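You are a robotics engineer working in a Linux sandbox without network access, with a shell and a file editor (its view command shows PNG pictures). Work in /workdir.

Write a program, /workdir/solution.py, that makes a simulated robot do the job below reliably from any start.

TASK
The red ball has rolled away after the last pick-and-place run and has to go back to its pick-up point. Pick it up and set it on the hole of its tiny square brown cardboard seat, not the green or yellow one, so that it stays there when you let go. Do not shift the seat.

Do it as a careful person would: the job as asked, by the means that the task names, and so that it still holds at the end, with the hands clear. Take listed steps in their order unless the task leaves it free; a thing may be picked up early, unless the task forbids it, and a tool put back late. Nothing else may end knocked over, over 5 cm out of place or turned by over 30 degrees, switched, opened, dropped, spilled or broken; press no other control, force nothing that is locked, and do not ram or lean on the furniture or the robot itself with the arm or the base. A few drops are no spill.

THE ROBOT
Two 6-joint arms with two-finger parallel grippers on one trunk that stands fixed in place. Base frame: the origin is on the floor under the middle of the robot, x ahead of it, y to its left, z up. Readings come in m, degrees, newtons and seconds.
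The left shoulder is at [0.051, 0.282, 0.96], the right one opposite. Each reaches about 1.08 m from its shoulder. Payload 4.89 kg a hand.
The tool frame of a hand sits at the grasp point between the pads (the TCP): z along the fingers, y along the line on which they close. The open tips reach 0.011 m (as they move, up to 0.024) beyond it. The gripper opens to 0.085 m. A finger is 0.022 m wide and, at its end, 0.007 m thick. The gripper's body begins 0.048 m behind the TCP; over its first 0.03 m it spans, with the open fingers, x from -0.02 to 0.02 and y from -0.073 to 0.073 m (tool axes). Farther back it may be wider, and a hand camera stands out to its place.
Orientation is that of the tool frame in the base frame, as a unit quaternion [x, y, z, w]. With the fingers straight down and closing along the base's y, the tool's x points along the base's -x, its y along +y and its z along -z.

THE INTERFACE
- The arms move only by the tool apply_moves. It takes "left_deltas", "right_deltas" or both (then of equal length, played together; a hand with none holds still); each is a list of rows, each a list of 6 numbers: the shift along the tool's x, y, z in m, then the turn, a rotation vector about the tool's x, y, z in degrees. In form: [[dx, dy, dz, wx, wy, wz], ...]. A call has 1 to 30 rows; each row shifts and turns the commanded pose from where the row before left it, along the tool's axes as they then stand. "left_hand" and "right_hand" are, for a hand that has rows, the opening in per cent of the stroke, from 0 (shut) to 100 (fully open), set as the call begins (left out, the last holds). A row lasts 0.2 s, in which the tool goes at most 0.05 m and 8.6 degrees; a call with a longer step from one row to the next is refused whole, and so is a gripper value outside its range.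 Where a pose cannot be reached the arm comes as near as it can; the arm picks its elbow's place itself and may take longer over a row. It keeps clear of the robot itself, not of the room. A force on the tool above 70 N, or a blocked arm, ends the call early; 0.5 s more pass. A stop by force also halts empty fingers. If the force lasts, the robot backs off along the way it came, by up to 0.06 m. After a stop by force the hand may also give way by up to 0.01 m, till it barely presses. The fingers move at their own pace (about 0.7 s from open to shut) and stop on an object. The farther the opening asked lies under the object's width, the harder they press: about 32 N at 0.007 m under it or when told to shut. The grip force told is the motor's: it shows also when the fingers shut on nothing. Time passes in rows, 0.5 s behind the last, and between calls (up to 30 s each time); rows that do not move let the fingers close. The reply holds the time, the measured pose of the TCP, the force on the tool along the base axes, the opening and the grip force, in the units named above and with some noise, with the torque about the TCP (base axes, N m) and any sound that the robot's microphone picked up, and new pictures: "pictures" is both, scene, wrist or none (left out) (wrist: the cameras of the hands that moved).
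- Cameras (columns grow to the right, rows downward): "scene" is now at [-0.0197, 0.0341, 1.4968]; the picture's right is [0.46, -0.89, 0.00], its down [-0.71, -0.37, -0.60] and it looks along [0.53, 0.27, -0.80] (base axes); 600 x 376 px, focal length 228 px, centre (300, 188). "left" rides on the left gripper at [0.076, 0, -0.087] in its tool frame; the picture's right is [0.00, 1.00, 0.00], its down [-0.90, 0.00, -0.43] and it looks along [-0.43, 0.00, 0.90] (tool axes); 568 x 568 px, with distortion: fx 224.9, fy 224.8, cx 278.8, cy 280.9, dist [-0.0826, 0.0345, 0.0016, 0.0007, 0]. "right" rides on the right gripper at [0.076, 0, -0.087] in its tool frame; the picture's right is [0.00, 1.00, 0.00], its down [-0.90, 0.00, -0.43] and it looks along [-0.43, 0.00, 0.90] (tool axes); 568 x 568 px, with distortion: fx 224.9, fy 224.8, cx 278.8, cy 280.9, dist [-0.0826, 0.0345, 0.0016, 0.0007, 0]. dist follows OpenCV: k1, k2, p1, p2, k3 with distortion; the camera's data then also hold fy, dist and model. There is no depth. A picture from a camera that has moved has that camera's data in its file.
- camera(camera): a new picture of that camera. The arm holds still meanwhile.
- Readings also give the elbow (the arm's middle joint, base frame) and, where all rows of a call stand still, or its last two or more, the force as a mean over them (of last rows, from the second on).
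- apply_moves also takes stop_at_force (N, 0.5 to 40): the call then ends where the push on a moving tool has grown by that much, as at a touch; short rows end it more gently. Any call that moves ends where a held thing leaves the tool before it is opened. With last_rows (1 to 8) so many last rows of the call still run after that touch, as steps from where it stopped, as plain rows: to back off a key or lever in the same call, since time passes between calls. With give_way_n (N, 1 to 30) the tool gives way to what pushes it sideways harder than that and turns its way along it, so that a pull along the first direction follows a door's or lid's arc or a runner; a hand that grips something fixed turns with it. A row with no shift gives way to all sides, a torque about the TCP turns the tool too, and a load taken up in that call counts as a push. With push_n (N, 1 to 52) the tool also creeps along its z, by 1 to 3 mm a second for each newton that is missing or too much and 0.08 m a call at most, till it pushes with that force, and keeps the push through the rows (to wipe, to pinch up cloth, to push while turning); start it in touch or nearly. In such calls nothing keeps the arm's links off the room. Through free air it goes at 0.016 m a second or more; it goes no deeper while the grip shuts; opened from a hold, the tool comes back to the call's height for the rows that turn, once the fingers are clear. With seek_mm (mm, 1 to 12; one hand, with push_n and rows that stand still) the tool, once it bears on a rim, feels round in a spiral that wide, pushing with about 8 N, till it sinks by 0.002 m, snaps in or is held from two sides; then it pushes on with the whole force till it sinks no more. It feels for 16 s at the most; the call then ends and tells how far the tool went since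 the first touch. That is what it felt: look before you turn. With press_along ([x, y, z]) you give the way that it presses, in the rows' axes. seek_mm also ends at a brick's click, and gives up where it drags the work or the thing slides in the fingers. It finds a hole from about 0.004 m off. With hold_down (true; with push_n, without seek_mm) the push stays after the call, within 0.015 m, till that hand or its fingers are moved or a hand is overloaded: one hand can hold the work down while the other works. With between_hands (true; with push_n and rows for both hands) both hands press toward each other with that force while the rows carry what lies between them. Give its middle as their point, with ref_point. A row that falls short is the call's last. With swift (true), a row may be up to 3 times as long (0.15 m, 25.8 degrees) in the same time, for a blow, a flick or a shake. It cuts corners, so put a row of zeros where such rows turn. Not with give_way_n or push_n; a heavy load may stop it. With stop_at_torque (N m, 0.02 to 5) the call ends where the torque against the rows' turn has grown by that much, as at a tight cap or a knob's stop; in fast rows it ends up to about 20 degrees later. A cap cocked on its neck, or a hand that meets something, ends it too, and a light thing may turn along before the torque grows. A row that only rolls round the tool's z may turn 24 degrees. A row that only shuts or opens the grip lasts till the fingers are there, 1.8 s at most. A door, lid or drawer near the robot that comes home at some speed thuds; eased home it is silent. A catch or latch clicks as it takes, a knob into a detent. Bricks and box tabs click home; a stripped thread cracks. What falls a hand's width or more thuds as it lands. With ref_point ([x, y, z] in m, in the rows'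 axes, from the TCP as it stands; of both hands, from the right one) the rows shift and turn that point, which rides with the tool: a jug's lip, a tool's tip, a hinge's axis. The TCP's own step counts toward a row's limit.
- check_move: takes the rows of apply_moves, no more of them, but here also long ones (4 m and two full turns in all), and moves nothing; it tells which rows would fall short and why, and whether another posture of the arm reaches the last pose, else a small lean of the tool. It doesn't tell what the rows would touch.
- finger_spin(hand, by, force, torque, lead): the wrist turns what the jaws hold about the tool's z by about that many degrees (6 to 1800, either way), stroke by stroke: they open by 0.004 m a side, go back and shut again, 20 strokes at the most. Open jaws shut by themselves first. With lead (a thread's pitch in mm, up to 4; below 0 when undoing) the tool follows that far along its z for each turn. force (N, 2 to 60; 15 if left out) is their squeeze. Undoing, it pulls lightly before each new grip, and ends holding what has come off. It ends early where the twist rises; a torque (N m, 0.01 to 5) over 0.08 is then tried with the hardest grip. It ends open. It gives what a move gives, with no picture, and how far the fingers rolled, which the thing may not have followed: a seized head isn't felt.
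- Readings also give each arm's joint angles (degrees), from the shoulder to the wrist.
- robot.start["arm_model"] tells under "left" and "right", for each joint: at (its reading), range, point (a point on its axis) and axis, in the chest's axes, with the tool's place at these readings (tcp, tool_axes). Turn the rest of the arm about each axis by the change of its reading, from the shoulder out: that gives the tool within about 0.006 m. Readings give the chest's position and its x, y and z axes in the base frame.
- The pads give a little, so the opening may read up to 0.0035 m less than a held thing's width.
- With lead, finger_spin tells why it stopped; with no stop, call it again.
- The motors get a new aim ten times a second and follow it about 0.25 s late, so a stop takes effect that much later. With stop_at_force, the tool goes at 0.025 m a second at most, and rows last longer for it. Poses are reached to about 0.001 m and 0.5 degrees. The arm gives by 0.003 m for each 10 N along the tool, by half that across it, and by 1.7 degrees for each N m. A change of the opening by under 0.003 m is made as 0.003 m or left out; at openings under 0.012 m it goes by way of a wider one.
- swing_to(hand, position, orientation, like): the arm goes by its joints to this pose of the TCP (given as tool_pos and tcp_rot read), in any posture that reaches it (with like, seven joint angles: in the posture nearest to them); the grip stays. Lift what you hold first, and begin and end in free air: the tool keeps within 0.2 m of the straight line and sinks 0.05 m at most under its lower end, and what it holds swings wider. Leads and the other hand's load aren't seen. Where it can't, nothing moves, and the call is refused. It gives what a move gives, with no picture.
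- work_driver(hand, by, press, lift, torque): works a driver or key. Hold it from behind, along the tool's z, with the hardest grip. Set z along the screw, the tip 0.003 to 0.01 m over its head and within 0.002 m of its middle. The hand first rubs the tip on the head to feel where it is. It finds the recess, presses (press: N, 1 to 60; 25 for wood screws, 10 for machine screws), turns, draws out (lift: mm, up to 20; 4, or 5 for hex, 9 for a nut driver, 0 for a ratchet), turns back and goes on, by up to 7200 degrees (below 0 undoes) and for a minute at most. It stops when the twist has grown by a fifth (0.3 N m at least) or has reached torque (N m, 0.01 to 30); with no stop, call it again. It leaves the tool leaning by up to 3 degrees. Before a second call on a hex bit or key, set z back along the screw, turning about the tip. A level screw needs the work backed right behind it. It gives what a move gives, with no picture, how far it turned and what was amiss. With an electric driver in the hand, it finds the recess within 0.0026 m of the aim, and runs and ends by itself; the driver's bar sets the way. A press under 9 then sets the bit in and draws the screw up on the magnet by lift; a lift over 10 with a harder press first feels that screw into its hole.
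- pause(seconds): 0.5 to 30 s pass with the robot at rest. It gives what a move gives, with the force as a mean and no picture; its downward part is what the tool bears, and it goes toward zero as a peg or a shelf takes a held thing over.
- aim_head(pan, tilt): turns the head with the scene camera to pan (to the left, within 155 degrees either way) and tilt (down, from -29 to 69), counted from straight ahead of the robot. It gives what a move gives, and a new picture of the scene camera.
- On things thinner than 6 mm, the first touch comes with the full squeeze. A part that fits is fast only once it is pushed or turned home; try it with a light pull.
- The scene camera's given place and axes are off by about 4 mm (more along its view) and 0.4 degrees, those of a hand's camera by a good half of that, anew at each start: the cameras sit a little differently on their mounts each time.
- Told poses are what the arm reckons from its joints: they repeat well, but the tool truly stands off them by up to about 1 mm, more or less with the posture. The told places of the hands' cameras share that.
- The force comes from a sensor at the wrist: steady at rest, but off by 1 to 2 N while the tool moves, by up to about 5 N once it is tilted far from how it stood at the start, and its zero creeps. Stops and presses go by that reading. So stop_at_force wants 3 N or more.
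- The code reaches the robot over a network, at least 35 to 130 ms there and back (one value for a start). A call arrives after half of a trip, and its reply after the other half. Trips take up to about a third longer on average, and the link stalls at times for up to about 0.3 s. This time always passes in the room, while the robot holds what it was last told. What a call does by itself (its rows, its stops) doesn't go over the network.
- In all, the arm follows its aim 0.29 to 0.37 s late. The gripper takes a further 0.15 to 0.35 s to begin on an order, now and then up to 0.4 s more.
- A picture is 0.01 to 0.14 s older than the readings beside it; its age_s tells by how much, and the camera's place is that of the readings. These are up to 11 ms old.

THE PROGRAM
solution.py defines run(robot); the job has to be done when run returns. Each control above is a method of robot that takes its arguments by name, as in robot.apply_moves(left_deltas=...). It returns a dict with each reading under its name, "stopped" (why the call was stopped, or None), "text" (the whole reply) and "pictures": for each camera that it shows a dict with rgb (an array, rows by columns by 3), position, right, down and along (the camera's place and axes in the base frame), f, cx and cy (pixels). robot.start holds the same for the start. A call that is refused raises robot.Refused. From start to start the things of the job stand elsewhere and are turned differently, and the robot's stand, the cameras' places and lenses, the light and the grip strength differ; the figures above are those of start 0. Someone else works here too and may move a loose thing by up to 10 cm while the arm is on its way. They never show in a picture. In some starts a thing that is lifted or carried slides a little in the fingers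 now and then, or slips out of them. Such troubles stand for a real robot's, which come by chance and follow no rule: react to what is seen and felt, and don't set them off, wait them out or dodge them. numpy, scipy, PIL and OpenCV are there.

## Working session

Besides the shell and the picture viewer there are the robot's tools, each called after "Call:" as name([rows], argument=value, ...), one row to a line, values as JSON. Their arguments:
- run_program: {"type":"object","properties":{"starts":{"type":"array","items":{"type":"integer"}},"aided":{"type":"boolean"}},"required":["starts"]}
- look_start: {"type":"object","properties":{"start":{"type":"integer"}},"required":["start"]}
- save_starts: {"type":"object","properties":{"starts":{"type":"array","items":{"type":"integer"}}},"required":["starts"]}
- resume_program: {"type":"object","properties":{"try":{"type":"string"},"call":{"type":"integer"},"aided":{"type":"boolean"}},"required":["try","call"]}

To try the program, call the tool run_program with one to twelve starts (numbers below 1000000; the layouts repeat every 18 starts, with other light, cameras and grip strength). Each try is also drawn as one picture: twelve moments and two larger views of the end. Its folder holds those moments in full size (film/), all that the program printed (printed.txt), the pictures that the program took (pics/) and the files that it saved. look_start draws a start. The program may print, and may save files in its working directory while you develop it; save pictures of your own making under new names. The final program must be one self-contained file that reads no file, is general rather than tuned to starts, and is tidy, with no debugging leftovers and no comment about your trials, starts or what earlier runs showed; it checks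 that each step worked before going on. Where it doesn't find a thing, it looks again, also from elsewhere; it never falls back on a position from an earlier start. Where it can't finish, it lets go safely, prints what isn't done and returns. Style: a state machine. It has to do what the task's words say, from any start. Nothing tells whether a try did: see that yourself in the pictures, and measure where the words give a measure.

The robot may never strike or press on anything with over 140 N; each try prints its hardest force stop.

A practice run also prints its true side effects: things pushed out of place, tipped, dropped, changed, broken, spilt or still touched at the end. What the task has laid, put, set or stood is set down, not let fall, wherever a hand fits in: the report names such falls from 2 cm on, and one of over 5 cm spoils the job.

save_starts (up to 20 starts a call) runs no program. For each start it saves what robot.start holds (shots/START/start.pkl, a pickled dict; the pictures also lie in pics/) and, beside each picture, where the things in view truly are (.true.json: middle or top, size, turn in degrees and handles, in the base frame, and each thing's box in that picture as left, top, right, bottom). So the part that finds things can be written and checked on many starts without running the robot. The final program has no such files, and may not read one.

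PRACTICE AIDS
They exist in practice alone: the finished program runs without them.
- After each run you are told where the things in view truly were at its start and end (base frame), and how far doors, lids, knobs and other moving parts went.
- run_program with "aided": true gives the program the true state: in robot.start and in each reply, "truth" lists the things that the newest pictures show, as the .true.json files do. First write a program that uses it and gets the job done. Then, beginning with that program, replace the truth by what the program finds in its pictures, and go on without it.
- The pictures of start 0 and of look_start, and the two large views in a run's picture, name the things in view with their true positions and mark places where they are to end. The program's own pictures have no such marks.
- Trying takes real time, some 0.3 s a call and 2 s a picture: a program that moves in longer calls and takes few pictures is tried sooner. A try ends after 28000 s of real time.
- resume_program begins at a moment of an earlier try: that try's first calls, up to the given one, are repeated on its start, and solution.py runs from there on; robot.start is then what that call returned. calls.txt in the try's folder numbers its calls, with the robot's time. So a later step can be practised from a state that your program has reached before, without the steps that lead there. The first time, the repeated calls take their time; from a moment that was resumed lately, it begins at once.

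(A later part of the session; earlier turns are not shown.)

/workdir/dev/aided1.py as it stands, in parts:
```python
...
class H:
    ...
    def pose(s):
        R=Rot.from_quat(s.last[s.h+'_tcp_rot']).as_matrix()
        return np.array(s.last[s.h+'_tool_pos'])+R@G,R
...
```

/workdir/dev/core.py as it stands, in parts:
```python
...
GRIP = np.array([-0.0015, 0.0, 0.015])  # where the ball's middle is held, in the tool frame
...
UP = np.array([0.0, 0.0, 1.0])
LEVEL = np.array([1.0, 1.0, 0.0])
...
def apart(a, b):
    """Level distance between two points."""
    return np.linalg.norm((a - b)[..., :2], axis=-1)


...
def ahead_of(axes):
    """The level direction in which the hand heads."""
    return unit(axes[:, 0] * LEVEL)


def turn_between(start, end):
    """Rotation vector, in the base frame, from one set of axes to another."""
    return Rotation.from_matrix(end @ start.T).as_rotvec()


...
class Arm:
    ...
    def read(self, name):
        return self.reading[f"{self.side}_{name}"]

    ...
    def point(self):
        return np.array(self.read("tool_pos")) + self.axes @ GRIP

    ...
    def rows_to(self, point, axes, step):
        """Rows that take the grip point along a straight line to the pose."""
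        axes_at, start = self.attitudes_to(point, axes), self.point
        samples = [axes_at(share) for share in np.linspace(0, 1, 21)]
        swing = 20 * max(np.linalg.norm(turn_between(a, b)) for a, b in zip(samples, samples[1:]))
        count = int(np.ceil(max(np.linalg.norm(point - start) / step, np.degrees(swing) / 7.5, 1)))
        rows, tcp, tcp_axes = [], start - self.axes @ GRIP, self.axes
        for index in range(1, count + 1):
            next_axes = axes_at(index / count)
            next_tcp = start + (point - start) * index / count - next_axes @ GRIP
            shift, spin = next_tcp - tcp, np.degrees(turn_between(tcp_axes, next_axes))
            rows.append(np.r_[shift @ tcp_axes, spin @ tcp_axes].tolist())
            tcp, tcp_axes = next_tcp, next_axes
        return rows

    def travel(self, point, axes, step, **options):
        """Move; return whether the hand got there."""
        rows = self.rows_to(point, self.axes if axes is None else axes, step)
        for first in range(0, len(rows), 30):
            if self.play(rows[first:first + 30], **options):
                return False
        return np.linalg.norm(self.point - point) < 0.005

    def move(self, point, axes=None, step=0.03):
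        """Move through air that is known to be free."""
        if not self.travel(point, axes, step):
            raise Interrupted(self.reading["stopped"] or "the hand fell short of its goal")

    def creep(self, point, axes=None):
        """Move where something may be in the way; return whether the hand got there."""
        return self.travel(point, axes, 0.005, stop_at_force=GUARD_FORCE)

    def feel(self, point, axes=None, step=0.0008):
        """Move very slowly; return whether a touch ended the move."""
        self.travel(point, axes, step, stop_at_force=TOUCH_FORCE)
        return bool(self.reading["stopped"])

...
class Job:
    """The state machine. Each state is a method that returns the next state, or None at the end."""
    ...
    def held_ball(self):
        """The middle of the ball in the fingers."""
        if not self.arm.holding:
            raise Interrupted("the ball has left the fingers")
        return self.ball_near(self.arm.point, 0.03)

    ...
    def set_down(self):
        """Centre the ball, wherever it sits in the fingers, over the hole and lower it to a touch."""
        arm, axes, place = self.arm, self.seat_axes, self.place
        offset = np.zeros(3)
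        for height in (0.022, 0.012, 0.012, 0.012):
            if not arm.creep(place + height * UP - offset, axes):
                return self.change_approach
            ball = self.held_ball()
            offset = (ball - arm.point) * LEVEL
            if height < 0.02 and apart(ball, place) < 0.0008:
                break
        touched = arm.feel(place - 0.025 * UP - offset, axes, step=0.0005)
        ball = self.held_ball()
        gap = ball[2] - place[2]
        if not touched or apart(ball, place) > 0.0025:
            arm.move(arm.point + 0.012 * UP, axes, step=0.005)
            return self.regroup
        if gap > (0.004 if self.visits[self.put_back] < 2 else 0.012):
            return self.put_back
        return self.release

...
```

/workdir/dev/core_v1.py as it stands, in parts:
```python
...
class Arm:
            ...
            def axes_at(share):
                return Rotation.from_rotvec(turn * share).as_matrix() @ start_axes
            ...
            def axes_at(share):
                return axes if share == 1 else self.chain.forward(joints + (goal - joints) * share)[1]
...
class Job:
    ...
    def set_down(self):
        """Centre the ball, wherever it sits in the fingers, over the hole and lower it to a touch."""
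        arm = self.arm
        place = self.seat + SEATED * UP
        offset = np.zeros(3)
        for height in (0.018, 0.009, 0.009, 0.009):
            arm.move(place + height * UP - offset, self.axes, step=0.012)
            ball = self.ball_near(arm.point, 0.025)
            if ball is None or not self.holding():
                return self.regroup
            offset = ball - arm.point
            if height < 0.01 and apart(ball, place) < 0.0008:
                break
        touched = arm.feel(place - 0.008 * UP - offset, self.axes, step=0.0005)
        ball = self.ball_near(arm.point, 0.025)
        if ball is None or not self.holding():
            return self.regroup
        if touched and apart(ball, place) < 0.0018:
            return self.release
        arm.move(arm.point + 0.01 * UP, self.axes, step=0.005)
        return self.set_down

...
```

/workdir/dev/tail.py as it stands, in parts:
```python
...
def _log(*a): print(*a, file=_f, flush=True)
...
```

Call:
run_program(starts=[200,201,203,202])

```text
start 200: the program ran to its end; ended at 118 s after 61 calls; force stops 0; side effects: none; picture: runs/008_start200/film.png
truly, at the start (base frame, m): red ball middle [0.669, 0.049, 0.766], turned -149.0 degrees; brown ball seat top [1.016, 0.056, 0.757], turned -48.0 degrees; lamp shade middle [0.726, 0.446, 1.127], turned to -0.0 degrees (shut 0.0, open -35.0); computer mouse middle [0.81, -0.175, 0.766], turned -98.0 degrees; right mouse button middle [0.832, -0.191, 0.774], slid to -0.0 (shut 0.0, open 0.001); mouse wheel middle [0.836, -0.178, 0.773], turned to 0.0 degrees (shut 0.0, open 360.0); left mouse button middle [0.836, -0.165, 0.774], slid to -0.0 (shut 0.0, open 0.001); cardboard chute middle [0.755, -0.006, 0.792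], turned -90.0 degrees; white power cable middle [0.86, 0.329, 0.753]; marker pen middle [0.86, 0.5, 0.759], turned -20.0 degrees; cross screwdriver middle [0.715, 0.62, 0.765], turned -87.0 degrees; duct tape roll middle [0.882, 0.006, 0.777], turned -90.0 degrees
truly, at the end (base frame, m): red ball middle [1.016, 0.056, 0.773], turned -139.0 degrees; brown ball seat top [1.016, 0.056, 0.757], turned -48.0 degrees; duct tape roll middle [0.882, 0.006, 0.777], turned -90.0 degrees; cardboard chute middle [0.755, -0.006, 0.792], turned -90.0 degrees; cardboard sheet middle [0.883, 0.072, 0.751], turned -92.0 degrees; binder clip jaw middle [1.005, 0.004, 0.761], turned to -0.0 degrees (shut 0.0, open 28.0); white card middle [0.997, 0.007, 0.753], turned -144.0 degrees; binder clip middle [1.004, 0.004, 0.76], turned -70.0 degrees; brown ball seat middle [1.016, 0.056, 0.755], turned -48.0 degrees; upper clip handle middle [1.033, 0.014, 0.759], turned to -0.0 degrees (shut 0.0, open 145.0); lower clip handle middle [1.033, 0.014, 0.754], turned to 0.1 degrees (shut 0.0, open 176.0); monitor screen middle [1.14, 0.044, 0.95], turned to -0.0 degrees (shut 0.0, open 16.0); left mouse button middle [0.836, -0.165, 0.774], slid to -0.0 (shut 0.0, open 0.001); brown jumper wire middle [1.068, 0.21, 0.809]; red jumper wire middle [1.068, 0.213, 0.809]; red jumper wire middle [1.066, 0.185, 0.783]
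truly, parts that move: lamp shade turns from 0 (shut) to -35 (open) degrees: -0 at the start, -0 to -0 on the way, -0 at the end; right mouse button slides from 0 (shut) to 1 (open) mm: -0 at the start, -0 to -0 on the way, -0 at the end; mouse wheel turns from 0 (shut) to 360 (open) degrees: 0 at the start, 0 to 0 on the way, 0 at the end; left mouse button slides from 0 (shut) to 1 (open) mm: -0 at the start, -0 to -0 on the way, -0 at the end; binder clip jaw turns from 0 (shut) to 28 (open) degrees: -0 at the start, -0 to -0 on the way, -0 at the end; upper clip handle turns from 0 (shut) to 145 (open) degrees: 0 at the start, 0 to 0 on the way, -0 at the end; lower clip handle turns from 0 (shut) to 176 (open) degrees: 0 at the start, 0 to 0.1 on the way, 0.1 at the end; monitor screen turns from 0 (shut) to 16 (open) degrees: -0 at the start, -0 to -0 on the way, -0 at the end
Done: the red ball rests on the hole of its seat.

start 201: the program ran to its end; ended at 76 s after 41 calls; force stops 0; side effects: none; picture: runs/008_start201/film.png
truly, at the start (base frame, m): red ball middle [0.717, -0.152, 0.766], turned -122.0 degrees; brown ball seat top [1.066, -0.094, 0.757], turned -48.0 degrees; lamp shade middle [0.776, 0.296, 1.127], turned to -0.0 degrees (shut 0.0, open -35.0); cardboard chute middle [0.805, -0.156, 0.792], turned -90.0 degrees; white power cable middle [0.91, 0.179, 0.753]; computer mouse middle [0.86, -0.325, 0.766], turned -98.0 degrees; left mouse button middle [0.886, -0.315, 0.774], slid to -0.0 (shut 0.0, open 0.001); right mouse button middle [0.882, -0.341, 0.774], slid to -0.0 (shut 0.0, open 0.001); mouse wheel middle [0.886, -0.328, 0.773], turned to 0.0 degrees (shut 0.0, open 360.0); marker pen middle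 [0.91, 0.35, 0.759], turned -20.0 degrees; cross screwdriver middle [0.765, 0.47, 0.765], turned -87.0 degrees; lamp arm middle [0.943, 0.39, 1.189], turned to -0.0 degrees (shut 0.0, open 30.0); cardboard sheet middle [0.933, -0.078, 0.751], turned -92.0 degrees; yellow ball middle [0.85, 0.47, 0.77], turned -90.0 degrees
truly, at the end (base frame, m): red ball middle [1.066, -0.095, 0.773], turned -126.0 degrees; brown ball seat top [1.066, -0.095, 0.757], turned -48.0 degrees; duct tape roll middle [0.932, -0.144, 0.777], turned -90.0 degrees; cardboard chute middle [0.805, -0.156, 0.792], turned -90.0 degrees; cardboard sheet middle [0.933, -0.078, 0.751], turned -92.0 degrees; binder clip jaw middle [1.055, -0.146, 0.761], turned to -0.0 degrees (shut 0.0, open 28.0); binder clip middle [1.054, -0.146, 0.76], turned -70.0 degrees; white card middle [1.047, -0.143, 0.753], turned -144.0 degrees; brown ball seat middle [1.066, -0.095, 0.755], turned -48.0 degrees; upper clip handle middle [1.083, -0.136, 0.759], turned to -0.0 degrees (shut 0.0, open 145.0); left mouse button middle [0.886, -0.315, 0.774], slid to -0.0 (shut 0.0, open 0.001); lower clip handle middle [1.083, -0.136, 0.754], turned to 0.0 degrees (shut 0.0, open 176.0); monitor screen middle [1.189, -0.106, 0.95], turned to -0.0 degrees (shut 0.0, open 16.0); mouse wheel middle [0.886, -0.328, 0.773], turned to 0.0 degrees (shut 0.0, open 360.0); computer mouse middle [0.86, -0.325, 0.766], turned -98.0 degrees; right mouse button middle [0.882, -0.341, 0.774], slid to -0.0 (shut 0.0, open 0.001)
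truly, parts that move: lamp shade turns from 0 (shut) to -35 (open) degrees: -0 at the start, -0 to -0 on the way, -0 at the end; left mouse button slides from 0 (shut) to 1 (open) mm: -0 at the start, -0 to -0 on the way, -0 at the end; right mouse button slides from 0 (shut) to 1 (open) mm: -0 at the start, -0 to -0 on the way, -0 at the end; mouse wheel turns from 0 (shut) to 360 (open) degrees: 0 at the start, 0 to 0 on the way, 0 at the end; lamp arm turns from 0 (shut) to 30 (open) degrees: -0 at the start, -0 to -0 on the way, -0 at the end; binder clip jaw turns from 0 (shut) to 28 (open) degrees: -0 at the start, -0 to -0 on the way, -0 at the end; upper clip handle turns from 0 (shut) to 145 (open) degrees: 0 at the start, 0 to 0 on the way, -0 at the end; lower clip handle turns from 0 (shut) to 176 (open) degrees: 0 at the start, 0 to 0 on the way, 0 at the end
Done: the red ball rests on the hole of its seat.

start 203: the program ran to its end; ended at 73 s after 41 calls; force stops 0; side effects: none; picture: runs/008_start203/film.png
truly, at the start (base frame, m): red ball middle [0.476, 0.045, 0.766], turned -143.0 degrees; brown ball seat top [0.866, 0.006, 0.757], turned -48.0 degrees; lamp shade middle [0.576, 0.396, 1.127], turned to -0.0 degrees (shut 0.0, open -35.0); computer mouse middle [0.66, -0.225, 0.766], turned -98.0 degrees; right mouse button middle [0.682, -0.241, 0.774], slid to -0.0 (shut 0.0, open 0.001); mouse wheel middle [0.686, -0.228, 0.773], turned to 0.0 degrees (shut 0.0, open 360.0); left mouse button middle [0.686, -0.215, 0.774], slid to -0.0 (shut 0.0, open 0.001); cardboard chute middle [0.605, -0.056, 0.792], turned -90.0 degrees; duct tape roll middle [0.732, -0.044, 0.777], turned -90.0 degrees; lamp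 arm middle [0.743, 0.491, 1.189], turned to -0.0 degrees (shut 0.0, open 30.0); white power cable middle [0.71, 0.279, 0.753]; cardboard sheet middle [0.733, 0.023, 0.751], turned -92.0 degrees; marker pen middle [0.71, 0.45, 0.759], turned -20.0 degrees; three-pin coupler middle [0.814, 0.21, 0.751], turned -50.0 degrees; white power plug middle [0.834, 0.214, 0.763], turned -125.0 degrees; three-pin plug middle [0.822, 0.201, 0.751], turned 40.0 degrees
truly, at the end (base frame, m): red ball middle [0.865, 0.005, 0.773], turned -162.0 degrees; brown ball seat top [0.865, 0.005, 0.757], turned -48.0 degrees; duct tape roll middle [0.732, -0.044, 0.777], turned -90.0 degrees; cardboard chute middle [0.605, -0.056, 0.792], turned -90.0 degrees; lamp shade middle [0.576, 0.396, 1.127], turned to -0.0 degrees (shut 0.0, open -35.0); cardboard sheet middle [0.733, 0.023, 0.751], turned -92.0 degrees; binder clip jaw middle [0.855, -0.046, 0.761], turned to -0.0 degrees (shut 0.0, open 28.0); white card middle [0.847, -0.043, 0.753], turned -144.0 degrees; binder clip middle [0.854, -0.046, 0.76], turned -70.0 degrees; brown ball seat middle [0.865, 0.005, 0.755], turned -48.0 degrees; upper clip handle middle [0.883, -0.036, 0.759], turned to -0.0 degrees (shut 0.0, open 145.0); lower clip handle middle [0.883, -0.036, 0.754], turned to 0.0 degrees (shut 0.0, open 176.0); monitor screen middle [0.989, -0.006, 0.95], turned to -0.0 degrees (shut 0.0, open 16.0); brown jumper wire middle [0.918, 0.16, 0.809]; left mouse button middle [0.686, -0.215, 0.774], slid to -0.0 (shut 0.0, open 0.001); red jumper wire middle [0.918, 0.164, 0.809]
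truly, parts that move: lamp shade turns from 0 (shut) to -35 (open) degrees: -0 at the start, -0 to -0 on the way, -0 at the end; right mouse button slides from 0 (shut) to 1 (open) mm: -0 at the start, -0 to -0 on the way, -0 at the end; mouse wheel turns from 0 (shut) to 360 (open) degrees: 0 at the start, 0 to 0 on the way, 0 at the end; left mouse button slides from 0 (shut) to 1 (open) mm: -0 at the start, -0 to -0 on the way, -0 at the end; lamp arm turns from 0 (shut) to 30 (open) degrees: -0 at the start, -0 to -0 on the way, -0 at the end; binder clip jaw turns from 0 (shut) to 28 (open) degrees: -0 at the start, -0 to -0 on the way, -0 at the end; monitor screen turns from 0 (shut) to 16 (open) degrees: -0 at the start, -0 to -0 on the way, -0 at the end; upper clip handle turns from 0 (shut) to 145 (open) degrees: 0 at the start, 0 to 0 on the way, -0 at the end
Done: the red ball rests on the hole of its seat.

start 202: the program ran to its end; ended at 73 s after 41 calls; force stops 0; side effects: none; picture: runs/008_start202/film.png
truly, at the start (base frame, m): red ball middle [0.584, -0.05, 0.766], turned 0.0 degrees; brown ball seat top [0.966, 0.006, 0.757], turned -48.0 degrees; lamp shade middle [0.676, 0.396, 1.127], turned to -0.0 degrees (shut 0.0, open -35.0); white power cable middle [0.81, 0.279, 0.753]; right mouse button middle [0.782, -0.241, 0.774], slid to -0.0 (shut 0.0, open 0.001); computer mouse middle [0.76, -0.225, 0.766], turned -98.0 degrees; mouse wheel middle [0.786, -0.228, 0.773], turned to 0.0 degrees (shut 0.0, open 360.0); left mouse button middle [0.786, -0.215, 0.774], slid to -0.0 (shut 0.0, open 0.001); marker pen middle [0.81, 0.45, 0.759], turned -20.0 degrees; cardboard chute middle [0.705, -0.056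, 0.792], turned -90.0 degrees; three-pin coupler middle [0.914, 0.21, 0.751], turned -50.0 degrees; cardboard sheet middle [0.833, 0.022, 0.751], turned -92.0 degrees; three-pin plug middle [0.922, 0.201, 0.751], turned 40.0 degrees; white power plug middle [0.934, 0.214, 0.763], turned -125.0 degrees; lamp arm middle [0.843, 0.491, 1.189], turned to -0.0 degrees (shut 0.0, open 30.0); duct tape roll middle [0.832, -0.044, 0.777], turned -90.0 degrees
truly, at the end (base frame, m): red ball middle [0.966, 0.005, 0.773], turned -10.0 degrees; brown ball seat top [0.966, 0.005, 0.757], turned -48.0 degrees; duct tape roll middle [0.832, -0.044, 0.777], turned -90.0 degrees; cardboard chute middle [0.705, -0.056, 0.792], turned -90.0 degrees; cardboard sheet middle [0.833, 0.022, 0.751], turned -92.0 degrees; binder clip jaw middle [0.955, -0.046, 0.761], turned to -0.0 degrees (shut 0.0, open 28.0); binder clip middle [0.954, -0.046, 0.76], turned -70.0 degrees; white card middle [0.947, -0.043, 0.753], turned -144.0 degrees; brown ball seat middle [0.966, 0.005, 0.755], turned -48.0 degrees; upper clip handle middle [0.983, -0.036, 0.759], turned to -0.0 degrees (shut 0.0, open 145.0); lower clip handle middle [0.983, -0.036, 0.754], turned to 0.0 degrees (shut 0.0, open 176.0); left mouse button middle [0.786, -0.215, 0.774], slid to -0.0 (shut 0.0, open 0.001); monitor screen middle [1.089, -0.006, 0.95], turned to -0.0 degrees (shut 0.0, open 16.0); mouse wheel middle [0.786, -0.228, 0.773], turned to 0.0 degrees (shut 0.0, open 360.0); computer mouse middle [0.76, -0.225, 0.766], turned -98.0 degrees; right mouse button middle [0.782, -0.241, 0.774], slid to -0.0 (shut 0.0, open 0.001)
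truly, parts that move: lamp shade turns from 0 (shut) to -35 (open) degrees: -0 at the start, -0 to -0 on the way, -0 at the end; right mouse button slides from 0 (shut) to 1 (open) mm: -0 at the start, -0 to -0 on the way, -0 at the end; mouse wheel turns from 0 (shut) to 360 (open) degrees: 0 at the start, 0 to 0 on the way, 0 at the end; left mouse button slides from 0 (shut) to 1 (open) mm: -0 at the start, -0 to -0 on the way, -0 at the end; lamp arm turns from 0 (shut) to 30 (open) degrees: -0 at the start, -0 to -0 on the way, -0 at the end; binder clip jaw turns from 0 (shut) to 28 (open) degrees: -0 at the start, -0 to -0 on the way, -0 at the end; upper clip handle turns from 0 (shut) to 145 (open) degrees: 0 at the start, 0 to 0 on the way, -0 at the end; lower clip handle turns from 0 (shut) to 176 (open) degrees: 0 at the start, 0 to 0 on the way, 0 at the end
Done: the red ball rests on the hole of its seat.
```

```bash
cd /workdir && cat > dev/show.sh <<'E'
#!/bin/bash
# compact view of a trace: dev/show.sh runs/X [from-pattern]
sed -n "/${2:-.}/,\$p" $1/dbg.txt | sed 's/<(3, 3)>/A/g; s/ F\[[^]]*\]//; s/\[ /[/g; s/  */ /g; s/ \]/]/g' | cut -c1-135
E
chmod +x dev/show.sh; dev/show.sh runs/008_start200 'grasp ' | grep -v 'ball_near\|fit_hole\|find_seat'
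```

```text
 approach_ball -> grasp 
 travel [0.6711 0.0508 0.8112] A 0.0050 -> True l at [0.6717 0.0501 0.8115] j162.3 w0.0563 t38.2 
 travel [0.671 0.0505 0.7778] A 0.0050 -> True l at [0.6706 0.0513 0.7778] j162.2 w0.0563 t40.6 
 travel [0.6708 0.0502 0.7362] A 0.0008 -> False l at [0.6717 0.0512 0.7584] j161.7 w0.0563 t46.6 STOP 
 travel [0.6708 0.0502 0.7659] A 0.0040 -> True l at [0.6707 0.0498 0.7655] j162.4 w0.0563 t47.7 
 set_fingers 0 -> None l at [0.6706 0.0497 0.7657] j162.4 w0.0328 t49.6 
 grasp -> carry 
 travel [0.6706 0.0497 0.8711] None 0.0150 -> True l at [0.6703 0.0496 0.8716] j162.4 w0.0328 t52.0 
 travel [0.9425 0.0932 0.8711] A 0.0200 -> True l at [0.9431 0.0928 0.8717] j165.3 w0.0325 t55.8 
 carry -> aim 
 travel [0.9738 0.0998 0.8321] A 0.0050 -> True l at [0.9734 0.0998 0.8328] j164.6 w0.0325 t58.7 
 travel [0.9558 0.0641 0.8321] A 0.0050 -> True l at [0.9559 0.0643 0.8321] j166.9 w0.0325 t61.2 
 triangulate ([1.0178 0.0564 0.7571],[1.0184 0.057 0.7571]) -> ([1.0172 0.0571 0.7613],0.0001) 
 aim -> set_down 
 travel [1.0172 0.0571 0.799] A 0.0050 -> True l at [1.0175 0.0564 0.7991] j166.6 w0.0325 t65.2 
 travel [1.0201 0.0528 0.789] A 0.0050 -> True l at [1.0194 0.0529 0.7888] j166.8 w0.0325 t67.0 
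 travel [1.0199 0.0525 0.752] A 0.0005 -> False l at [1.0177 0.0539 0.7665] j166.8 w0.0325 t79.3 STOP 
 travel [1.0177 0.0539 0.7785] A 0.0050 -> True l at [1.0175 0.0537 0.778] j166.7 w0.0325 t80.9 
 set_down -> regroup 
 regroup -> carry 
 travel [1.0175 0.0537 0.8711] None 0.0150 -> True l at [1.0177 0.0534 0.8704] j166.7 w0.0325 t83.2 
 travel [0.9458 0.0931 0.8711] A 0.0200 -> True l at [0.9454 0.0928 0.8713] j165.6 w0.0325 t85.4 
 carry -> aim 
 travel [0.9771 0.0997 0.8363] A 0.0050 -> True l at [0.9776 0.0995 0.8368] j164.9 w0.0325 t88.2 
 travel [0.9591 0.064 0.8363] A 0.0050 -> True l at [0.9587 0.0643 0.8366] j166.6 w0.0325 t90.9 
 triangulate ([1.0172 0.0574 0.7613],[1.0169 0.057 0.7613]) -> ([1.0176 0.057 0.7585],0.0000) 
 aim -> set_down 
 travel [1.0176 0.057 0.7963] A 0.0050 -> True l at [1.0173 0.057 0.7965] j166.5 w0.0325 t94.8 
 travel [1.0202 0.0525 0.7863] A 0.0050 -> True l at [1.02 0.0523 0.7862] j167.2 w0.0325 t96.4 
 travel [1.0202 0.0527 0.7493] A 0.0005 -> False l at [1.018 0.0531 0.7659] j167.2 w0.0325 t107.6 STOP 
 set_down -> release 
 set_fingers 0.0440 -> None l at [1.018 0.0531 0.766] j167.0 w0.0435 t109.4 
 travel [1.018 0.0531 0.801] None 0.0070 -> True l at [1.0188 0.0529 0.8005] j167.0 w0.0435 t111.4 
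 let_go -> None 
 release -> verify 
 travel [1.0188 0.0529 0.8711] None 0.0150 -> True l at [1.0185 0.0528 0.8712] j167.0 w0.0435 t113.6 
 travel [0.8677 0.0503 0.9511] A 0.0300 -> True l at [0.8686 0.0514 0.9512] j165.1 w0.0435 t117.9 
 verify -> None 
```

```bash
cd /workdir && dev/show.sh runs/008_start200 'aim  ->' | grep 'ball_near\|0.0005\|triang'; for s in 201 202 203; do echo; dev/show.sh runs/008_start$s 'triang' | grep -v 'set_fin\|-> [a-zN]*[ a-z_]*$' | head -12; done
```

```text
 ball_near [1.0175 0.0564 0.7991] 0.0300 -> [1.0147 0.0607 0.8064] 
 ball_near [1.0194 0.0529 0.7888] 0.0300 -> [1.0168 0.0574 0.7956] 
 travel [1.0199 0.0525 0.752] A 0.0005 -> False l at [1.0177 0.0539 0.7665] j166.8 w0.0325 t79.3 STOP 
 ball_near [1.0177 0.0539 0.7665] 0.0300 -> [1.015 0.0582 0.7726] 
 ball_near [1.0177 0.0534 0.8704] 0.0300 -> [1.0156 0.0577 0.8793] 
 triangulate ([1.0172 0.0574 0.7613],[1.0169 0.057 0.7613]) -> ([1.0176 0.057 0.7585],0.0000) 
 ball_near [1.0173 0.057 0.7965] 0.0300 -> [1.0146 0.0614 0.8036] 
 ball_near [1.02 0.0523 0.7862] 0.0300 -> [1.0174 0.0566 0.7933] 
 travel [1.0202 0.0527 0.7493] A 0.0005 -> False l at [1.018 0.0531 0.7659] j167.2 w0.0325 t107.6 STOP 
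 ball_near [1.018 0.0531 0.7659] 0.0300 -> [1.0154 0.0576 0.7719] 
 ball_near [1.0176 0.057 0.7743] 0.0030 -> [1.0166 0.0572 0.7719] 
 ball_near [1.0176 0.057 0.7743] 0.0040 -> [1.0167 0.0573 0.7723] 
 ball_near [1.0176 0.057 0.7743] 0.0150 -> [1.0167 0.0578 0.7757] 

 triangulate ([1.0637 -0.0949 0.7614],[1.0634 -0.0943 0.7614]) -> ([1.0628 -0.0949 0.7644],0.0000) 
 travel [1.0628 -0.0949 0.8021] A 0.0050 -> True r at [1.063 -0.0948 0.8015] j167.3 w0.0328 t54.6 
 ball_near [1.063 -0.0948 0.8015] 0.0300 -> [1.062 -0.0942 0.8061] 
 travel [1.0639 -0.0955 0.7921] A 0.0050 -> True r at [1.0644 -0.0953 0.7926] j167.7 w0.0328 t56.0 
 ball_near [1.0644 -0.0953 0.7926] 0.0300 -> [1.0632 -0.0945 0.7971] 
 travel [1.0639 -0.0957 0.7551] A 0.0005 -> False r at [1.064 -0.0956 0.7725] j167.7 w0.0328 t66.4 STOP 
 ball_near [1.064 -0.0956 0.7725] 0.0300 -> [1.063 -0.0949 0.7765] 
 travel [1.0545 -0.0987 0.8075] None 0.0070 -> True r at [1.0542 -0.0987 0.8068] j167.6 w0.044 t69.9 
 ball_near [1.0628 -0.0949 0.7801] 0.0030 -> [1.0631 -0.0948 0.776] 
 travel [1.0542 -0.0987 0.8754] None 0.0150 -> True r at [1.0546 -0.0989 0.8762] j167.6 w0.044 t71.9 
 ball_near [1.0628 -0.0949 0.7801] 0.0040 -> [1.0633 -0.0945 0.7763] 
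 travel [0.915 -0.1201 0.9554] A 0.0300 -> True r at [0.915 -0.1209 0.9558] j165.3 w0.044 t76.2 

 triangulate ([0.966 0.0061 0.7563],[0.9664 0.0058 0.7563]) -> ([0.9666 0.0061 0.7543],0.0001) 
 travel [0.9666 0.0061 0.792] A 0.0050 -> True r at [0.9663 0.0055 0.7919] j166.4 w0.0324 t51.7 
 ball_near [0.9663 0.0055 0.7919] 0.0300 -> [0.9621 0.0029 0.7938] 
 travel [0.9708 0.0087 0.782] A 0.0050 -> True r at [0.9713 0.0087 0.7816] j166.5 w0.0324 t53.5 
 ball_near [0.9713 0.0087 0.7816] 0.0300 -> [0.967 0.0066 0.784] 
 travel [0.9709 0.0082 0.745] A 0.0005 -> False r at [0.9698 0.0082 0.7669] j166.5 w0.0324 t62.3 STOP 
 ball_near [0.9698 0.0082 0.7669] 0.0300 -> [0.9656 0.0055 0.7686] 
 travel [0.9698 0.0082 0.8019] None 0.0070 -> True r at [0.97 0.0083 0.8014] j166.0 w0.044 t66.1 
 ball_near [0.9666 0.0061 0.77] 0.0030 -> [0.9659 0.0058 0.7681] 
 travel [0.97 0.0083 0.8703] None 0.0150 -> True r at [0.9705 0.0075 0.8709] j166.0 w0.044 t68.2 
 ball_near [0.9666 0.0061 0.77] 0.0040 -> [0.966 0.0058 0.768] 
 travel [0.8189 -0.02 0.9503] A 0.0300 -> True r at [0.8186 -0.0188 0.9506] j165.1 w0.044 t73.0 

 triangulate ([0.8663 0.0059 0.7551],[0.8657 0.0064 0.7551]) -> ([0.8653 0.0058 0.7585],0.0001) 
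 travel [0.8653 0.0058 0.7962] A 0.0050 -> True r at [0.865 0.0059 0.7965] j165.2 w0.0326 t51.8 
 ball_near [0.865 0.0059 0.7965] 0.0300 -> [0.8641 0.0065 0.7971] 
 travel [0.8663 0.0052 0.7862] A 0.0050 -> True r at [0.8667 0.0051 0.7869] j165.2 w0.0326 t53.4 
 ball_near [0.8667 0.0051 0.7869] 0.0300 -> [0.8655 0.006 0.7872] 
 travel [0.8665 0.0049 0.7492] A 0.0005 -> False r at [0.8655 0.0046 0.772] j165.1 w0.0326 t62.4 STOP 
 ball_near [0.8655 0.0046 0.772] 0.0300 -> [0.8642 0.0051 0.7719] 
 travel [0.8654 0.0047 0.807] None 0.0070 -> True r at [0.865 0.0046 0.8073] j165.1 w0.0439 t66.5 
 ball_near [0.8653 0.0058 0.7742] 0.0030 -> [0.865 0.0054 0.7712] 
 travel [0.865 0.0046 0.8691] None 0.0150 -> True r at [0.8655 0.0046 0.8686] j165.1 w0.0439 t68.6 
 ball_near [0.8653 0.0058 0.7742] 0.0040 -> [0.8647 0.0058 0.77] 
 travel [0.7158 0.0169 0.9491] A 0.0300 -> True r at [0.7152 0.0174 0.9485] j164.0 w0.0439 t73.1 
```

```bash
cd /workdir && cat > dev/exp_touch.py <<'E'

def _seat(job):
    r=job.robot.camera(camera=job.arm.side); T={t['name']:t for t in r['truth']}
    s=T.get('brown ball seat'); return (np.array(s.get('top',s.get('centre')))[:2] if s else np.array([np.nan]*2)), np.array(T['red ball']['centre'])
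def _exp(self):
    arm,axes,place=self.arm,self.seat_axes,self.place
    ah=ahead_of(axes)[:2]; M=np.array([ah,[-ah[1],ah[0]]])
    s0,_=_seat(self); home=arm.point.copy()
    for name in ['a','b','c','d']*4:
        offset=np.zeros(3)
        for height in (0.012,0.008,0.008,0.008):
            arm.creep(place+height*UP-offset,axes); ball=self.held_ball(); offset=(ball-arm.point)*LEVEL
            if height<0.01 and apart(ball,place)<0.0006: break
        goal=place-0.025*UP-offset; f0=np.array(arm.read('force'))
        if name=='a': arm.travel(goal,axes,0.0005,stop_at_force=3)
        if name=='b': arm.travel(goal,axes,0.00025,stop_at_force=3)
        if name=='c': arm.travel(goal,axes,0.0003,stop_at_force=1.5)
        if name=='d': arm.travel(goal,axes,0.0005,stop_at_force=3,last_rows=1) if False else arm.travel(goal,axes,0.0003,stop_at_force=2)
        txt=arm.reading['text'][:0]; p=arm.point.copy(); f=np.array(arm.read('force'))-f0; st=arm.reading['stopped']
        _,b=_seat(self)
        arm.move(home,axes,step=0.008); s1,_=_seat(self)
        _log('EXP',name,'tool',(M@(p-goal)[:2]*1e3).round(1),'z %.4f'%p[2],'ball-seat',(M@(b[:2]-s0)*1e3).round(1),'bz %.4f'%b[2],'F',f.round(1),'seat shift',(M@(s1-s0)*1e3).round(1),st[-60:] if name=='a' and st else '')
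        s0=s1
    return None
Job.set_down=_exp
E
cat dev/core.py dev/tail.py dev/exp_touch.py > solution.py
```

```text
(no output)
```

Call:
run_program(starts=[103,110], aided=true)

```text
start 103: the program ran to its end; ended at 340 s after 174 calls; force stops 0; side effects: ball red is still touched; picture: runs/009_start103/film.png
truly, at the start (base frame, m): red ball middle [0.561, -0.021, 0.766], turned -138.0 degrees; brown ball seat top [0.966, -0.044, 0.757], turned -48.0 degrees; lamp shade middle [0.676, 0.346, 1.127], turned to -0.0 degrees (shut 0.0, open -35.0); cardboard chute middle [0.705, -0.106, 0.792], turned -90.0 degrees; computer mouse middle [0.76, -0.275, 0.766], turned -98.0 degrees; left mouse button middle [0.786, -0.265, 0.774], slid to -0.0 (shut 0.0, open 0.001); right mouse button middle [0.782, -0.291, 0.774], slid to -0.0 (shut 0.0, open 0.001); mouse wheel middle [0.786, -0.278, 0.773], turned to 0.0 degrees (shut 0.0, open 360.0); duct tape roll middle [0.832, -0.094, 0.777], turned -90.0 degrees; white power cable middle [0.81, 0.229, 0.753]; cross screwdriver middle [0.665, 0.52, 0.765], turned -87.0 degrees; marker pen middle [0.81, 0.4, 0.759], turned -20.0 degrees; cardboard sheet middle [0.833, -0.028, 0.751], turned -92.0 degrees; yellow ball middle [0.75, 0.52, 0.77], turned -90.0 degrees; yellow ball seat middle [0.75, 0.52, 0.752], turned -70.0 degrees; lamp arm middle [0.843, 0.441, 1.189], turned to -0.0 degrees (shut 0.0, open 30.0)
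truly, at the end (base frame, m): red ball middle [0.928, -0.088, 0.835], turned -154.0 degrees; brown ball seat top [0.964, -0.045, 0.757], turned -48.0 degrees; binder clip jaw middle [0.954, -0.096, 0.761], turned to -0.0 degrees (shut 0.0, open 28.0); white card middle [0.947, -0.093, 0.753], turned -144.0 degrees; upper clip handle middle [0.983, -0.086, 0.759], turned to -0.0 degrees (shut 0.0, open 145.0); brown ball seat middle [0.964, -0.045, 0.755], turned -48.0 degrees; lower clip handle middle [0.983, -0.086, 0.754], turned to 0.4 degrees (shut 0.0, open 176.0); duct tape roll middle [0.832, -0.094, 0.777], turned -90.0 degrees; cardboard sheet middle [0.833, -0.028, 0.751], turned -92.0 degrees; beige computer lid middle [1.026, -0.185, 0.781], turned -112.0 degrees; green mini computer middle [1.026, -0.185, 0.763], turned -112.0 degrees; computer power plug middle [1.057, -0.142, 0.766], turned -22.0 degrees; monitor power button middle [1.065, -0.21, 0.834], slid to -0.0 (shut 0.0, open 0.002); video plug middle [1.07, -0.171, 0.766], turned 68.0 degrees; foil sachet middle [1.062, -0.001, 0.753]; single wire socket middle [1.022, 0.048, 0.751], turned -170.0 degrees
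truly, parts that move: lamp shade turns from 0 (shut) to -35 (open) degrees: -0 at the start, -0 to -0 on the way, -0 at the end; left mouse button slides from 0 (shut) to 1 (open) mm: -0 at the start, -0 to -0 on the way, -0 at the end; right mouse button slides from 0 (shut) to 1 (open) mm: -0 at the start, -0 to -0 on the way, -0 at the end; mouse wheel turns from 0 (shut) to 360 (open) degrees: 0 at the start, 0 to 0 on the way, 0 at the end; lamp arm turns from 0 (shut) to 30 (open) degrees: -0 at the start, -0 to -0 on the way, -0 at the end; binder clip jaw turns from 0 (shut) to 28 (open) degrees: -0 at the start, -0 to -0 on the way, -0 at the end; upper clip handle turns from 0 (shut) to 145 (open) degrees: 0 at the start, 0 to 0 on the way, -0 at the end; lower clip handle turns from 0 (shut) to 176 (open) degrees: 0 at the start, 0 to 0.4 on the way, 0.4 at the end
Done: the red ball rests on the hole of its seat.

start 110: the program ran to its end; ended at 427 s after 201 calls; force stops 0; side effects: ball red is still touched; picture: runs/009_start110/film.png
truly, at the start (base frame, m): red ball middle [0.669, 0.049, 0.766], turned -149.0 degrees; brown ball seat top [1.016, 0.056, 0.757], turned -48.0 degrees; lamp shade middle [0.726, 0.446, 1.127], turned to -0.0 degrees (shut 0.0, open -35.0); computer mouse middle [0.81, -0.175, 0.766], turned -98.0 degrees; right mouse button middle [0.832, -0.191, 0.774], slid to -0.0 (shut 0.0, open 0.001); left mouse button middle [0.836, -0.165, 0.774], slid to -0.0 (shut 0.0, open 0.001); cardboard chute middle [0.755, -0.006, 0.792], turned -90.0 degrees; white power cable middle [0.86, 0.329, 0.753]; duct tape roll middle [0.882, 0.006, 0.777], turned -90.0 degrees
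truly, at the end (base frame, m): red ball middle [0.942, 0.069, 0.855], turned -139.0 degrees; brown ball seat top [1.015, 0.056, 0.757], turned -48.0 degrees; brown ball seat middle [1.015, 0.056, 0.755], turned -48.0 degrees; duct tape roll middle [0.882, 0.006, 0.777], turned -90.0 degrees; cardboard sheet middle [0.883, 0.073, 0.751], turned -92.0 degrees; binder clip jaw middle [1.004, 0.005, 0.761], turned to -0.0 degrees (shut 0.0, open 28.0); white card middle [0.997, 0.008, 0.753], turned -144.0 degrees; binder clip middle [1.004, 0.005, 0.76], turned -70.0 degrees; upper clip handle middle [1.033, 0.015, 0.759], turned to -0.0 degrees (shut 0.0, open 145.0); lower clip handle middle [1.033, 0.015, 0.754], turned to 0.4 degrees (shut 0.0, open 176.0); single wire socket middle [1.072, 0.148, 0.751], turned -170.0 degrees; red jumper wire middle [1.066, 0.185, 0.783]; foil sachet middle [1.112, 0.099, 0.753]; brown jumper wire middle [1.068, 0.21, 0.809]; red jumper wire middle [1.068, 0.213, 0.809]; red wire socket middle [1.09, 0.178, 0.751], turned -165.0 degrees
truly, parts that move: lamp shade turns from 0 (shut) to -35 (open) degrees: -0 at the start, -0 to -0 on the way, -0 at the end; right mouse button slides from 0 (shut) to 1 (open) mm: -0 at the start, -0 to -0 on the way, -0 at the end; left mouse button slides from 0 (shut) to 1 (open) mm: -0 at the start, -0 to -0 on the way, -0 at the end; mouse wheel turns from 0 (shut) to 360 (open) degrees: 0 at the start, 0 to 0 on the way, 0 at the end; binder clip jaw turns from 0 (shut) to 28 (open) degrees: -0 at the start, -0 to -0 on the way, -0 at the end; upper clip handle turns from 0 (shut) to 145 (open) degrees: 0 at the start, 0 to 0 on the way, -0 at the end; lower clip handle turns from 0 (shut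) to 176 (open) degrees: 0 at the start, 0 to 0.4 on the way, 0.4 at the end
Done: the red ball rests on the hole of its seat.
```

```bash
cd /workdir && for d in runs/009_*; do echo $d; grep EXP $d/dbg.txt | sort -s -k2,2 | cut -c1-190; done
```

```text
runs/009_start103
EXP a tool [-1.4  1.1] z 0.7735 ball-seat [-0.9  0.5] bz 0.7730 F [ 0.  -0.1  1.6] seat shift [-1.4 -0.4] ose now lies on the row's line, as far along as the tool got
EXP a tool [-1.6  0.4] z 0.7734 ball-seat [0.5 0.9] bz 0.7730 F [ 0.8 -0.1  1.3] seat shift [-0.9  0.5] ose now lies on the row's line, as far along as the tool got
EXP a tool [-1.3 -0.4] z 0.7735 ball-seat [1.4 0.4] bz 0.7730 F [0.1 0.4 1.1] seat shift [0. 0.] ose now lies on the row's line, as far along as the tool got
EXP a tool [-0.7  0.4] z 0.7739 ball-seat [ 2.2 -0.1] bz 0.7730 F [0.2 0.3 1. ] seat shift [0. 0.] ose now lies on the row's line, as far along as the tool got
EXP b tool [ 1.1 -0.5] z 0.7738 ball-seat [ 3.1 -0.6] bz 0.7730 F [0.1 0.1 1.7] seat shift [0. 0.] 
EXP b tool [0.8 0.3] z 0.7740 ball-seat [3.6 0.3] bz 0.7740 F [0.  0.8 1.3] seat shift [0. 0.] 
EXP b tool [ 1.4 -0.5] z 0.7739 ball-seat [ 4. -1.] bz 0.7740 F [-0.1  0.3  1.4] seat shift [0. 0.] 
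EXP b tool [ 1.1 -0.1] z 0.7740 ball-seat [3.6 0.3] bz 0.7740 F [-0.2 -0.2  2.4] seat shift [0. 0.] 
EXP c tool [-0.5 -0.9] z 0.7737 ball-seat [ 0.9 -0.5] bz 0.7730 F [-0.4  0.5  0.6] seat shift [0. 0.] 
EXP c tool [ 0.  -0.7] z 0.7741 ball-seat [ 2.2 -0.1] bz 0.7730 F [0.  0.2 1.2] seat shift [0. 0.] 
EXP c tool [0.1 0.8] z 0.7738 ball-seat [2.7 0.8] bz 0.7740 F [ 0.1 -0.2  1.4] seat shift [0. 0.] 
EXP c tool [-1.  -0.1] z 0.7738 ball-seat [ 2.2 -0.1] bz 0.7730 F [-0.4 -0.4  0.8] seat shift [0. 0.] 
EXP d tool [-0.4 -0.2] z 0.7736 ball-seat [1.4 0.4] bz 0.7730 F [-0.2  0.7  0.8] seat shift [0. 0.] 
EXP d tool [-0.2 -0.2] z 0.7739 ball-seat [ 2.2 -0.1] bz 0.7730 F [-0.2 -0.2  2. ] seat shift [0. 0.] 
EXP d tool [-0.2 -0.2] z 0.7739 ball-seat [ 2.2 -0.1] bz 0.7730 F [0.1 1.2 1.4] seat shift [0. 0.] 
EXP d tool [-0.6 -0.5] z 0.7739 ball-seat [ 1.8 -1. ] bz 0.7730 F [0.  0.2 0.7] seat shift [0. 0.] 
runs/009_start110
EXP a tool [-1.   0.7] z 0.7711 ball-seat [-2.2 -0. ] bz 0.7730 F [ 0.4 -0.7  1.3] seat shift [-0.9 -0.5] ose now lies on the row's line, as far along as the tool got
EXP a tool [-1.5  0. ] z 0.7656 ball-seat [0. 0.] bz 0.7730 F [ 0.6 -0.3  1.6] seat shift [0. 0.] ose now lies on the row's line, as far along as the tool got
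EXP a tool [-1.  -0.1] z 0.7652 ball-seat [0. 0.] bz 0.7810 F [1.4 0.5 1.7] seat shift [0. 0.] ose now lies on the row's line, as far along as the tool got
EXP a tool [-0.8  0. ] z 0.7648 ball-seat [0. 0.] bz 0.7840 F [0.4 0.1 0.8] seat shift [0. 0.] ose now lies on the row's line, as far along as the tool got
EXP b tool [1.7 0.1] z 0.7657 ball-seat [3.1 0.5] bz 0.7730 F [-0.1  0.3  2.1] seat shift [0. 0.] 
EXP b tool [2.2 0.4] z 0.7651 ball-seat [3.1 0.5] bz 0.7770 F [ 0.5 -0.6  1.5] seat shift [0. 0.] 
EXP b tool [ 2.2 -0.3] z 0.7649 ball-seat [ 3.6 -0.4] bz 0.7810 F [ 0.9 -0.1  2. ] seat shift [0. 0.] 
EXP b tool [2.2 0.7] z 0.7639 ball-seat [4.  0.9] bz 0.7880 F [ 0.9 -0.5  1.5] seat shift [0. 0.] 
EXP c tool [ 0.5 -0.3] z 0.7653 ball-seat [ 1.3 -0.4] bz 0.7730 F [ 0.5 -0.3  1.1] seat shift [0. 0.] 
EXP c tool [-1.3  0.4] z 0.7650 ball-seat [0. 0.] bz 0.7790 F [ 0.  -0.1  1.2] seat shift [0. 0.] 
EXP c tool [-0.8  0.5] z 0.7648 ball-seat [0.9 0.5] bz 0.7810 F [ 0.1 -0.5  0.5] seat shift [0. 0.] 
EXP c tool [0.7 0.5] z 0.7641 ball-seat [1.8 0.9] bz 0.7890 F [ 0.4 -0.4  0.2] seat shift [0. 0.] 
EXP d tool [-0.7  0.9] z 0.7656 ball-seat [0.4 1.3] bz 0.7730 F [ 0.1 -0.6  0.8] seat shift [0. 0.] 
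EXP d tool [-0.5  0.3] z 0.7649 ball-seat [0.9 0.5] bz 0.7810 F [0.3 0.2 0.7] seat shift [0. 0.] 
EXP d tool [-3.6 -0.8] z 0.7650 ball-seat [-2.2 -0. ] bz 0.7810 F [ 0.9 -0.1  1.2] seat shift [0. 0.] 
EXP d tool [-0.5  0.6] z 0.7641 ball-seat [0.9 0.5] bz 0.7880 F [0.1 0.2 1.1] seat shift [0. 0.] 
```

```bash
cd /workdir && python - <<'E'
s=open('dev/core.py').read()
old=s[s.index("            next_axes = axes_at(index / count)\n"):s.index("        return rows\n")]
new='''            spin = np.round(np.degrees(turn_between(tcp_axes, axes_at(index / count))) @ tcp_axes, 1)
            next_axes = tcp_axes @ Rotation.from_rotvec(spin, degrees=True).as_matrix()
            next_tcp = start + (point - start) * index / count - next_axes @ GRIP
            shift = np.round((next_tcp - tcp) @ tcp_axes, 4)
            rows.append(np.r_[shift, spin].tolist())
            tcp, tcp_axes = tcp + tcp_axes @ shift, next_axes
'''
s=s.replace(old,new)
s=s.replace('''        """Rows that take the grip point along a straight line to the pose."""
''','''        """Rows that take the grip point straight to the pose; each makes up for the last one's rounding."""
''')
s=s.replace('''        for height in (0.022, 0.012, 0.012, 0.012):''','''        for height in (0.02, 0.008, 0.008, 0.008):''')
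s=s.replace('''            offset = (ball - arm.point) * LEVEL
''','''            offset = ball - arm.point
            offset[2] = min(offset[2], 0.008)   # no lower, or the finger tips would land first
''')
s=s.replace("touched = arm.feel(place - 0.025 * UP - offset","touched = arm.feel(place - 0.015 * UP - offset")
open('dev/core.py','w').write(s)
e=open('dev/exp_touch.py').read()
e=e.replace("['a','b','c','d']*4","['a','b','a','d']*2").replace("st[-60:] if name=='a' and st else ''","st if name=='b' and st else ''")
open('dev/exp_touch.py','w').write(e)
E
cat dev/core.py dev/tail.py dev/exp_touch.py > solution.py
```

```text
(no output)
```

Call:
run_program(starts=[103], aided=true)

```text
start 103: the program ran to its end; ended at 201 s after 103 calls; force stops 0; side effects: ball red is still touched; picture: runs/010_start103/film.png
truly, at the start (base frame, m): red ball middle [0.561, -0.021, 0.766], turned -138.0 degrees; brown ball seat top [0.966, -0.044, 0.757], turned -48.0 degrees; lamp shade middle [0.676, 0.346, 1.127], turned to -0.0 degrees (shut 0.0, open -35.0); cardboard chute middle [0.705, -0.106, 0.792], turned -90.0 degrees; computer mouse middle [0.76, -0.275, 0.766], turned -98.0 degrees; left mouse button middle [0.786, -0.265, 0.774], slid to -0.0 (shut 0.0, open 0.001); right mouse button middle [0.782, -0.291, 0.774], slid to -0.0 (shut 0.0, open 0.001); mouse wheel middle [0.786, -0.278, 0.773], turned to 0.0 degrees (shut 0.0, open 360.0); duct tape roll middle [0.832, -0.094, 0.777], turned -90.0 degrees; white power cable middle [0.81, 0.229, 0.753]; cross screwdriver middle [0.665, 0.52, 0.765], turned -87.0 degrees; marker pen middle [0.81, 0.4, 0.759], turned -20.0 degrees; cardboard sheet middle [0.833, -0.028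, 0.751], turned -92.0 degrees; yellow ball middle [0.75, 0.52, 0.77], turned -90.0 degrees; yellow ball seat middle [0.75, 0.52, 0.752], turned -70.0 degrees; lamp arm middle [0.843, 0.441, 1.189], turned to -0.0 degrees (shut 0.0, open 30.0)
truly, at the end (base frame, m): red ball middle [0.929, -0.088, 0.834], turned -154.0 degrees; brown ball seat top [0.965, -0.045, 0.757], turned -48.0 degrees; binder clip jaw middle [0.955, -0.096, 0.761], turned to -0.0 degrees (shut 0.0, open 28.0); white card middle [0.947, -0.093, 0.753], turned -144.0 degrees; upper clip handle middle [0.983, -0.086, 0.759], turned to -0.0 degrees (shut 0.0, open 145.0); lower clip handle middle [0.983, -0.086, 0.754], turned to 0.2 degrees (shut 0.0, open 176.0); brown ball seat middle [0.965, -0.045, 0.755], turned -48.0 degrees; duct tape roll middle [0.832, -0.094, 0.777], turned -90.0 degrees; cardboard sheet middle [0.833, -0.028, 0.751], turned -92.0 degrees; beige computer lid middle [1.026, -0.185, 0.781], turned -112.0 degrees; green mini computer middle [1.026, -0.185, 0.763], turned -112.0 degrees; computer power plug middle [1.057, -0.142, 0.766], turned -22.0 degrees; monitor power button middle [1.065, -0.21, 0.834], slid to -0.0 (shut 0.0, open 0.002); video plug middle [1.07, -0.171, 0.766], turned 68.0 degrees; foil sachet middle [1.062, -0.001, 0.753]; single wire socket middle [1.022, 0.048, 0.751], turned -170.0 degrees
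truly, parts that move: lamp shade turns from 0 (shut) to -35 (open) degrees: -0 at the start, -0 to -0 on the way, -0 at the end; left mouse button slides from 0 (shut) to 1 (open) mm: -0 at the start, -0 to -0 on the way, -0 at the end; right mouse button slides from 0 (shut) to 1 (open) mm: -0 at the start, -0 to -0 on the way, -0 at the end; mouse wheel turns from 0 (shut) to 360 (open) degrees: 0 at the start, 0 to 0 on the way, 0 at the end; lamp arm turns from 0 (shut) to 30 (open) degrees: -0 at the start, -0 to -0 on the way, -0 at the end; binder clip jaw turns from 0 (shut) to 28 (open) degrees: -0 at the start, -0 to -0 on the way, -0 at the end; upper clip handle turns from 0 (shut) to 145 (open) degrees: 0 at the start, 0 to 0 on the way, -0 at the end; lower clip handle turns from 0 (shut) to 176 (open) degrees: 0 at the start, 0 to 0.2 on the way, 0.2 at the end
Done: the red ball rests on the hole of its seat.
```

```bash
cd /workdir && for d in runs/010_*; do echo $d; grep EXP $d/dbg.txt | sort -s -k2,2 | cut -c1-130; grep 'EXP b' $d/dbg.txt | head -1 | cut -c100-; done
```

```text
runs/010_start103
EXP a tool [-0.1 -0.2] z 0.7732 ball-seat [0. 0.] bz 0.7730 F [ 0.  -0.3  1.3] seat shift [-0.5 -0.9] 
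EXP a tool [-0.4 -0. ] z 0.7735 ball-seat [1.4 0.4] bz 0.7730 F [0.2 0.2 1.5] seat shift [0. 0.] 
EXP a tool [-0.1 -0.1] z 0.7733 ball-seat [1.4 0.4] bz 0.7730 F [-0.1 -0.4  1.2] seat shift [0. 0.] 
EXP a tool [-0.1 -0.2] z 0.7737 ball-seat [ 2.2 -0.1] bz 0.7730 F [0.3 0.4 1.4] seat shift [0. 0.] 
EXP b tool [0.7 0.6] z 0.7734 ball-seat [1.  1.8] bz 0.7730 F [-0.1  0.2  1.2] seat shift [-0.9  0.5] stopped in row 29 (right han
EXP b tool [-0.3 -0. ] z 0.7731 ball-seat [1.4 0.4] bz 0.7730 F [-0.3  0.   1.9] seat shift [0. 0.] stopped in row 8 (right hand):
EXP d tool [-0.  -0.9] z 0.7733 ball-seat [ 0.9 -0.5] bz 0.7730 F [-0.2  0.2  1. ] seat shift [0. 0.] 
EXP d tool [-0.1 -0.4] z 0.7737 ball-seat [1.4 0.4] bz 0.7730 F [-0.1  0.   1.3] seat shift [0. 0.] 
5] stopped in row 29 (right hand): the force on the tool changed by as much as was asked; the commanded pose now lies on the row's line, as far along as the tool got
```

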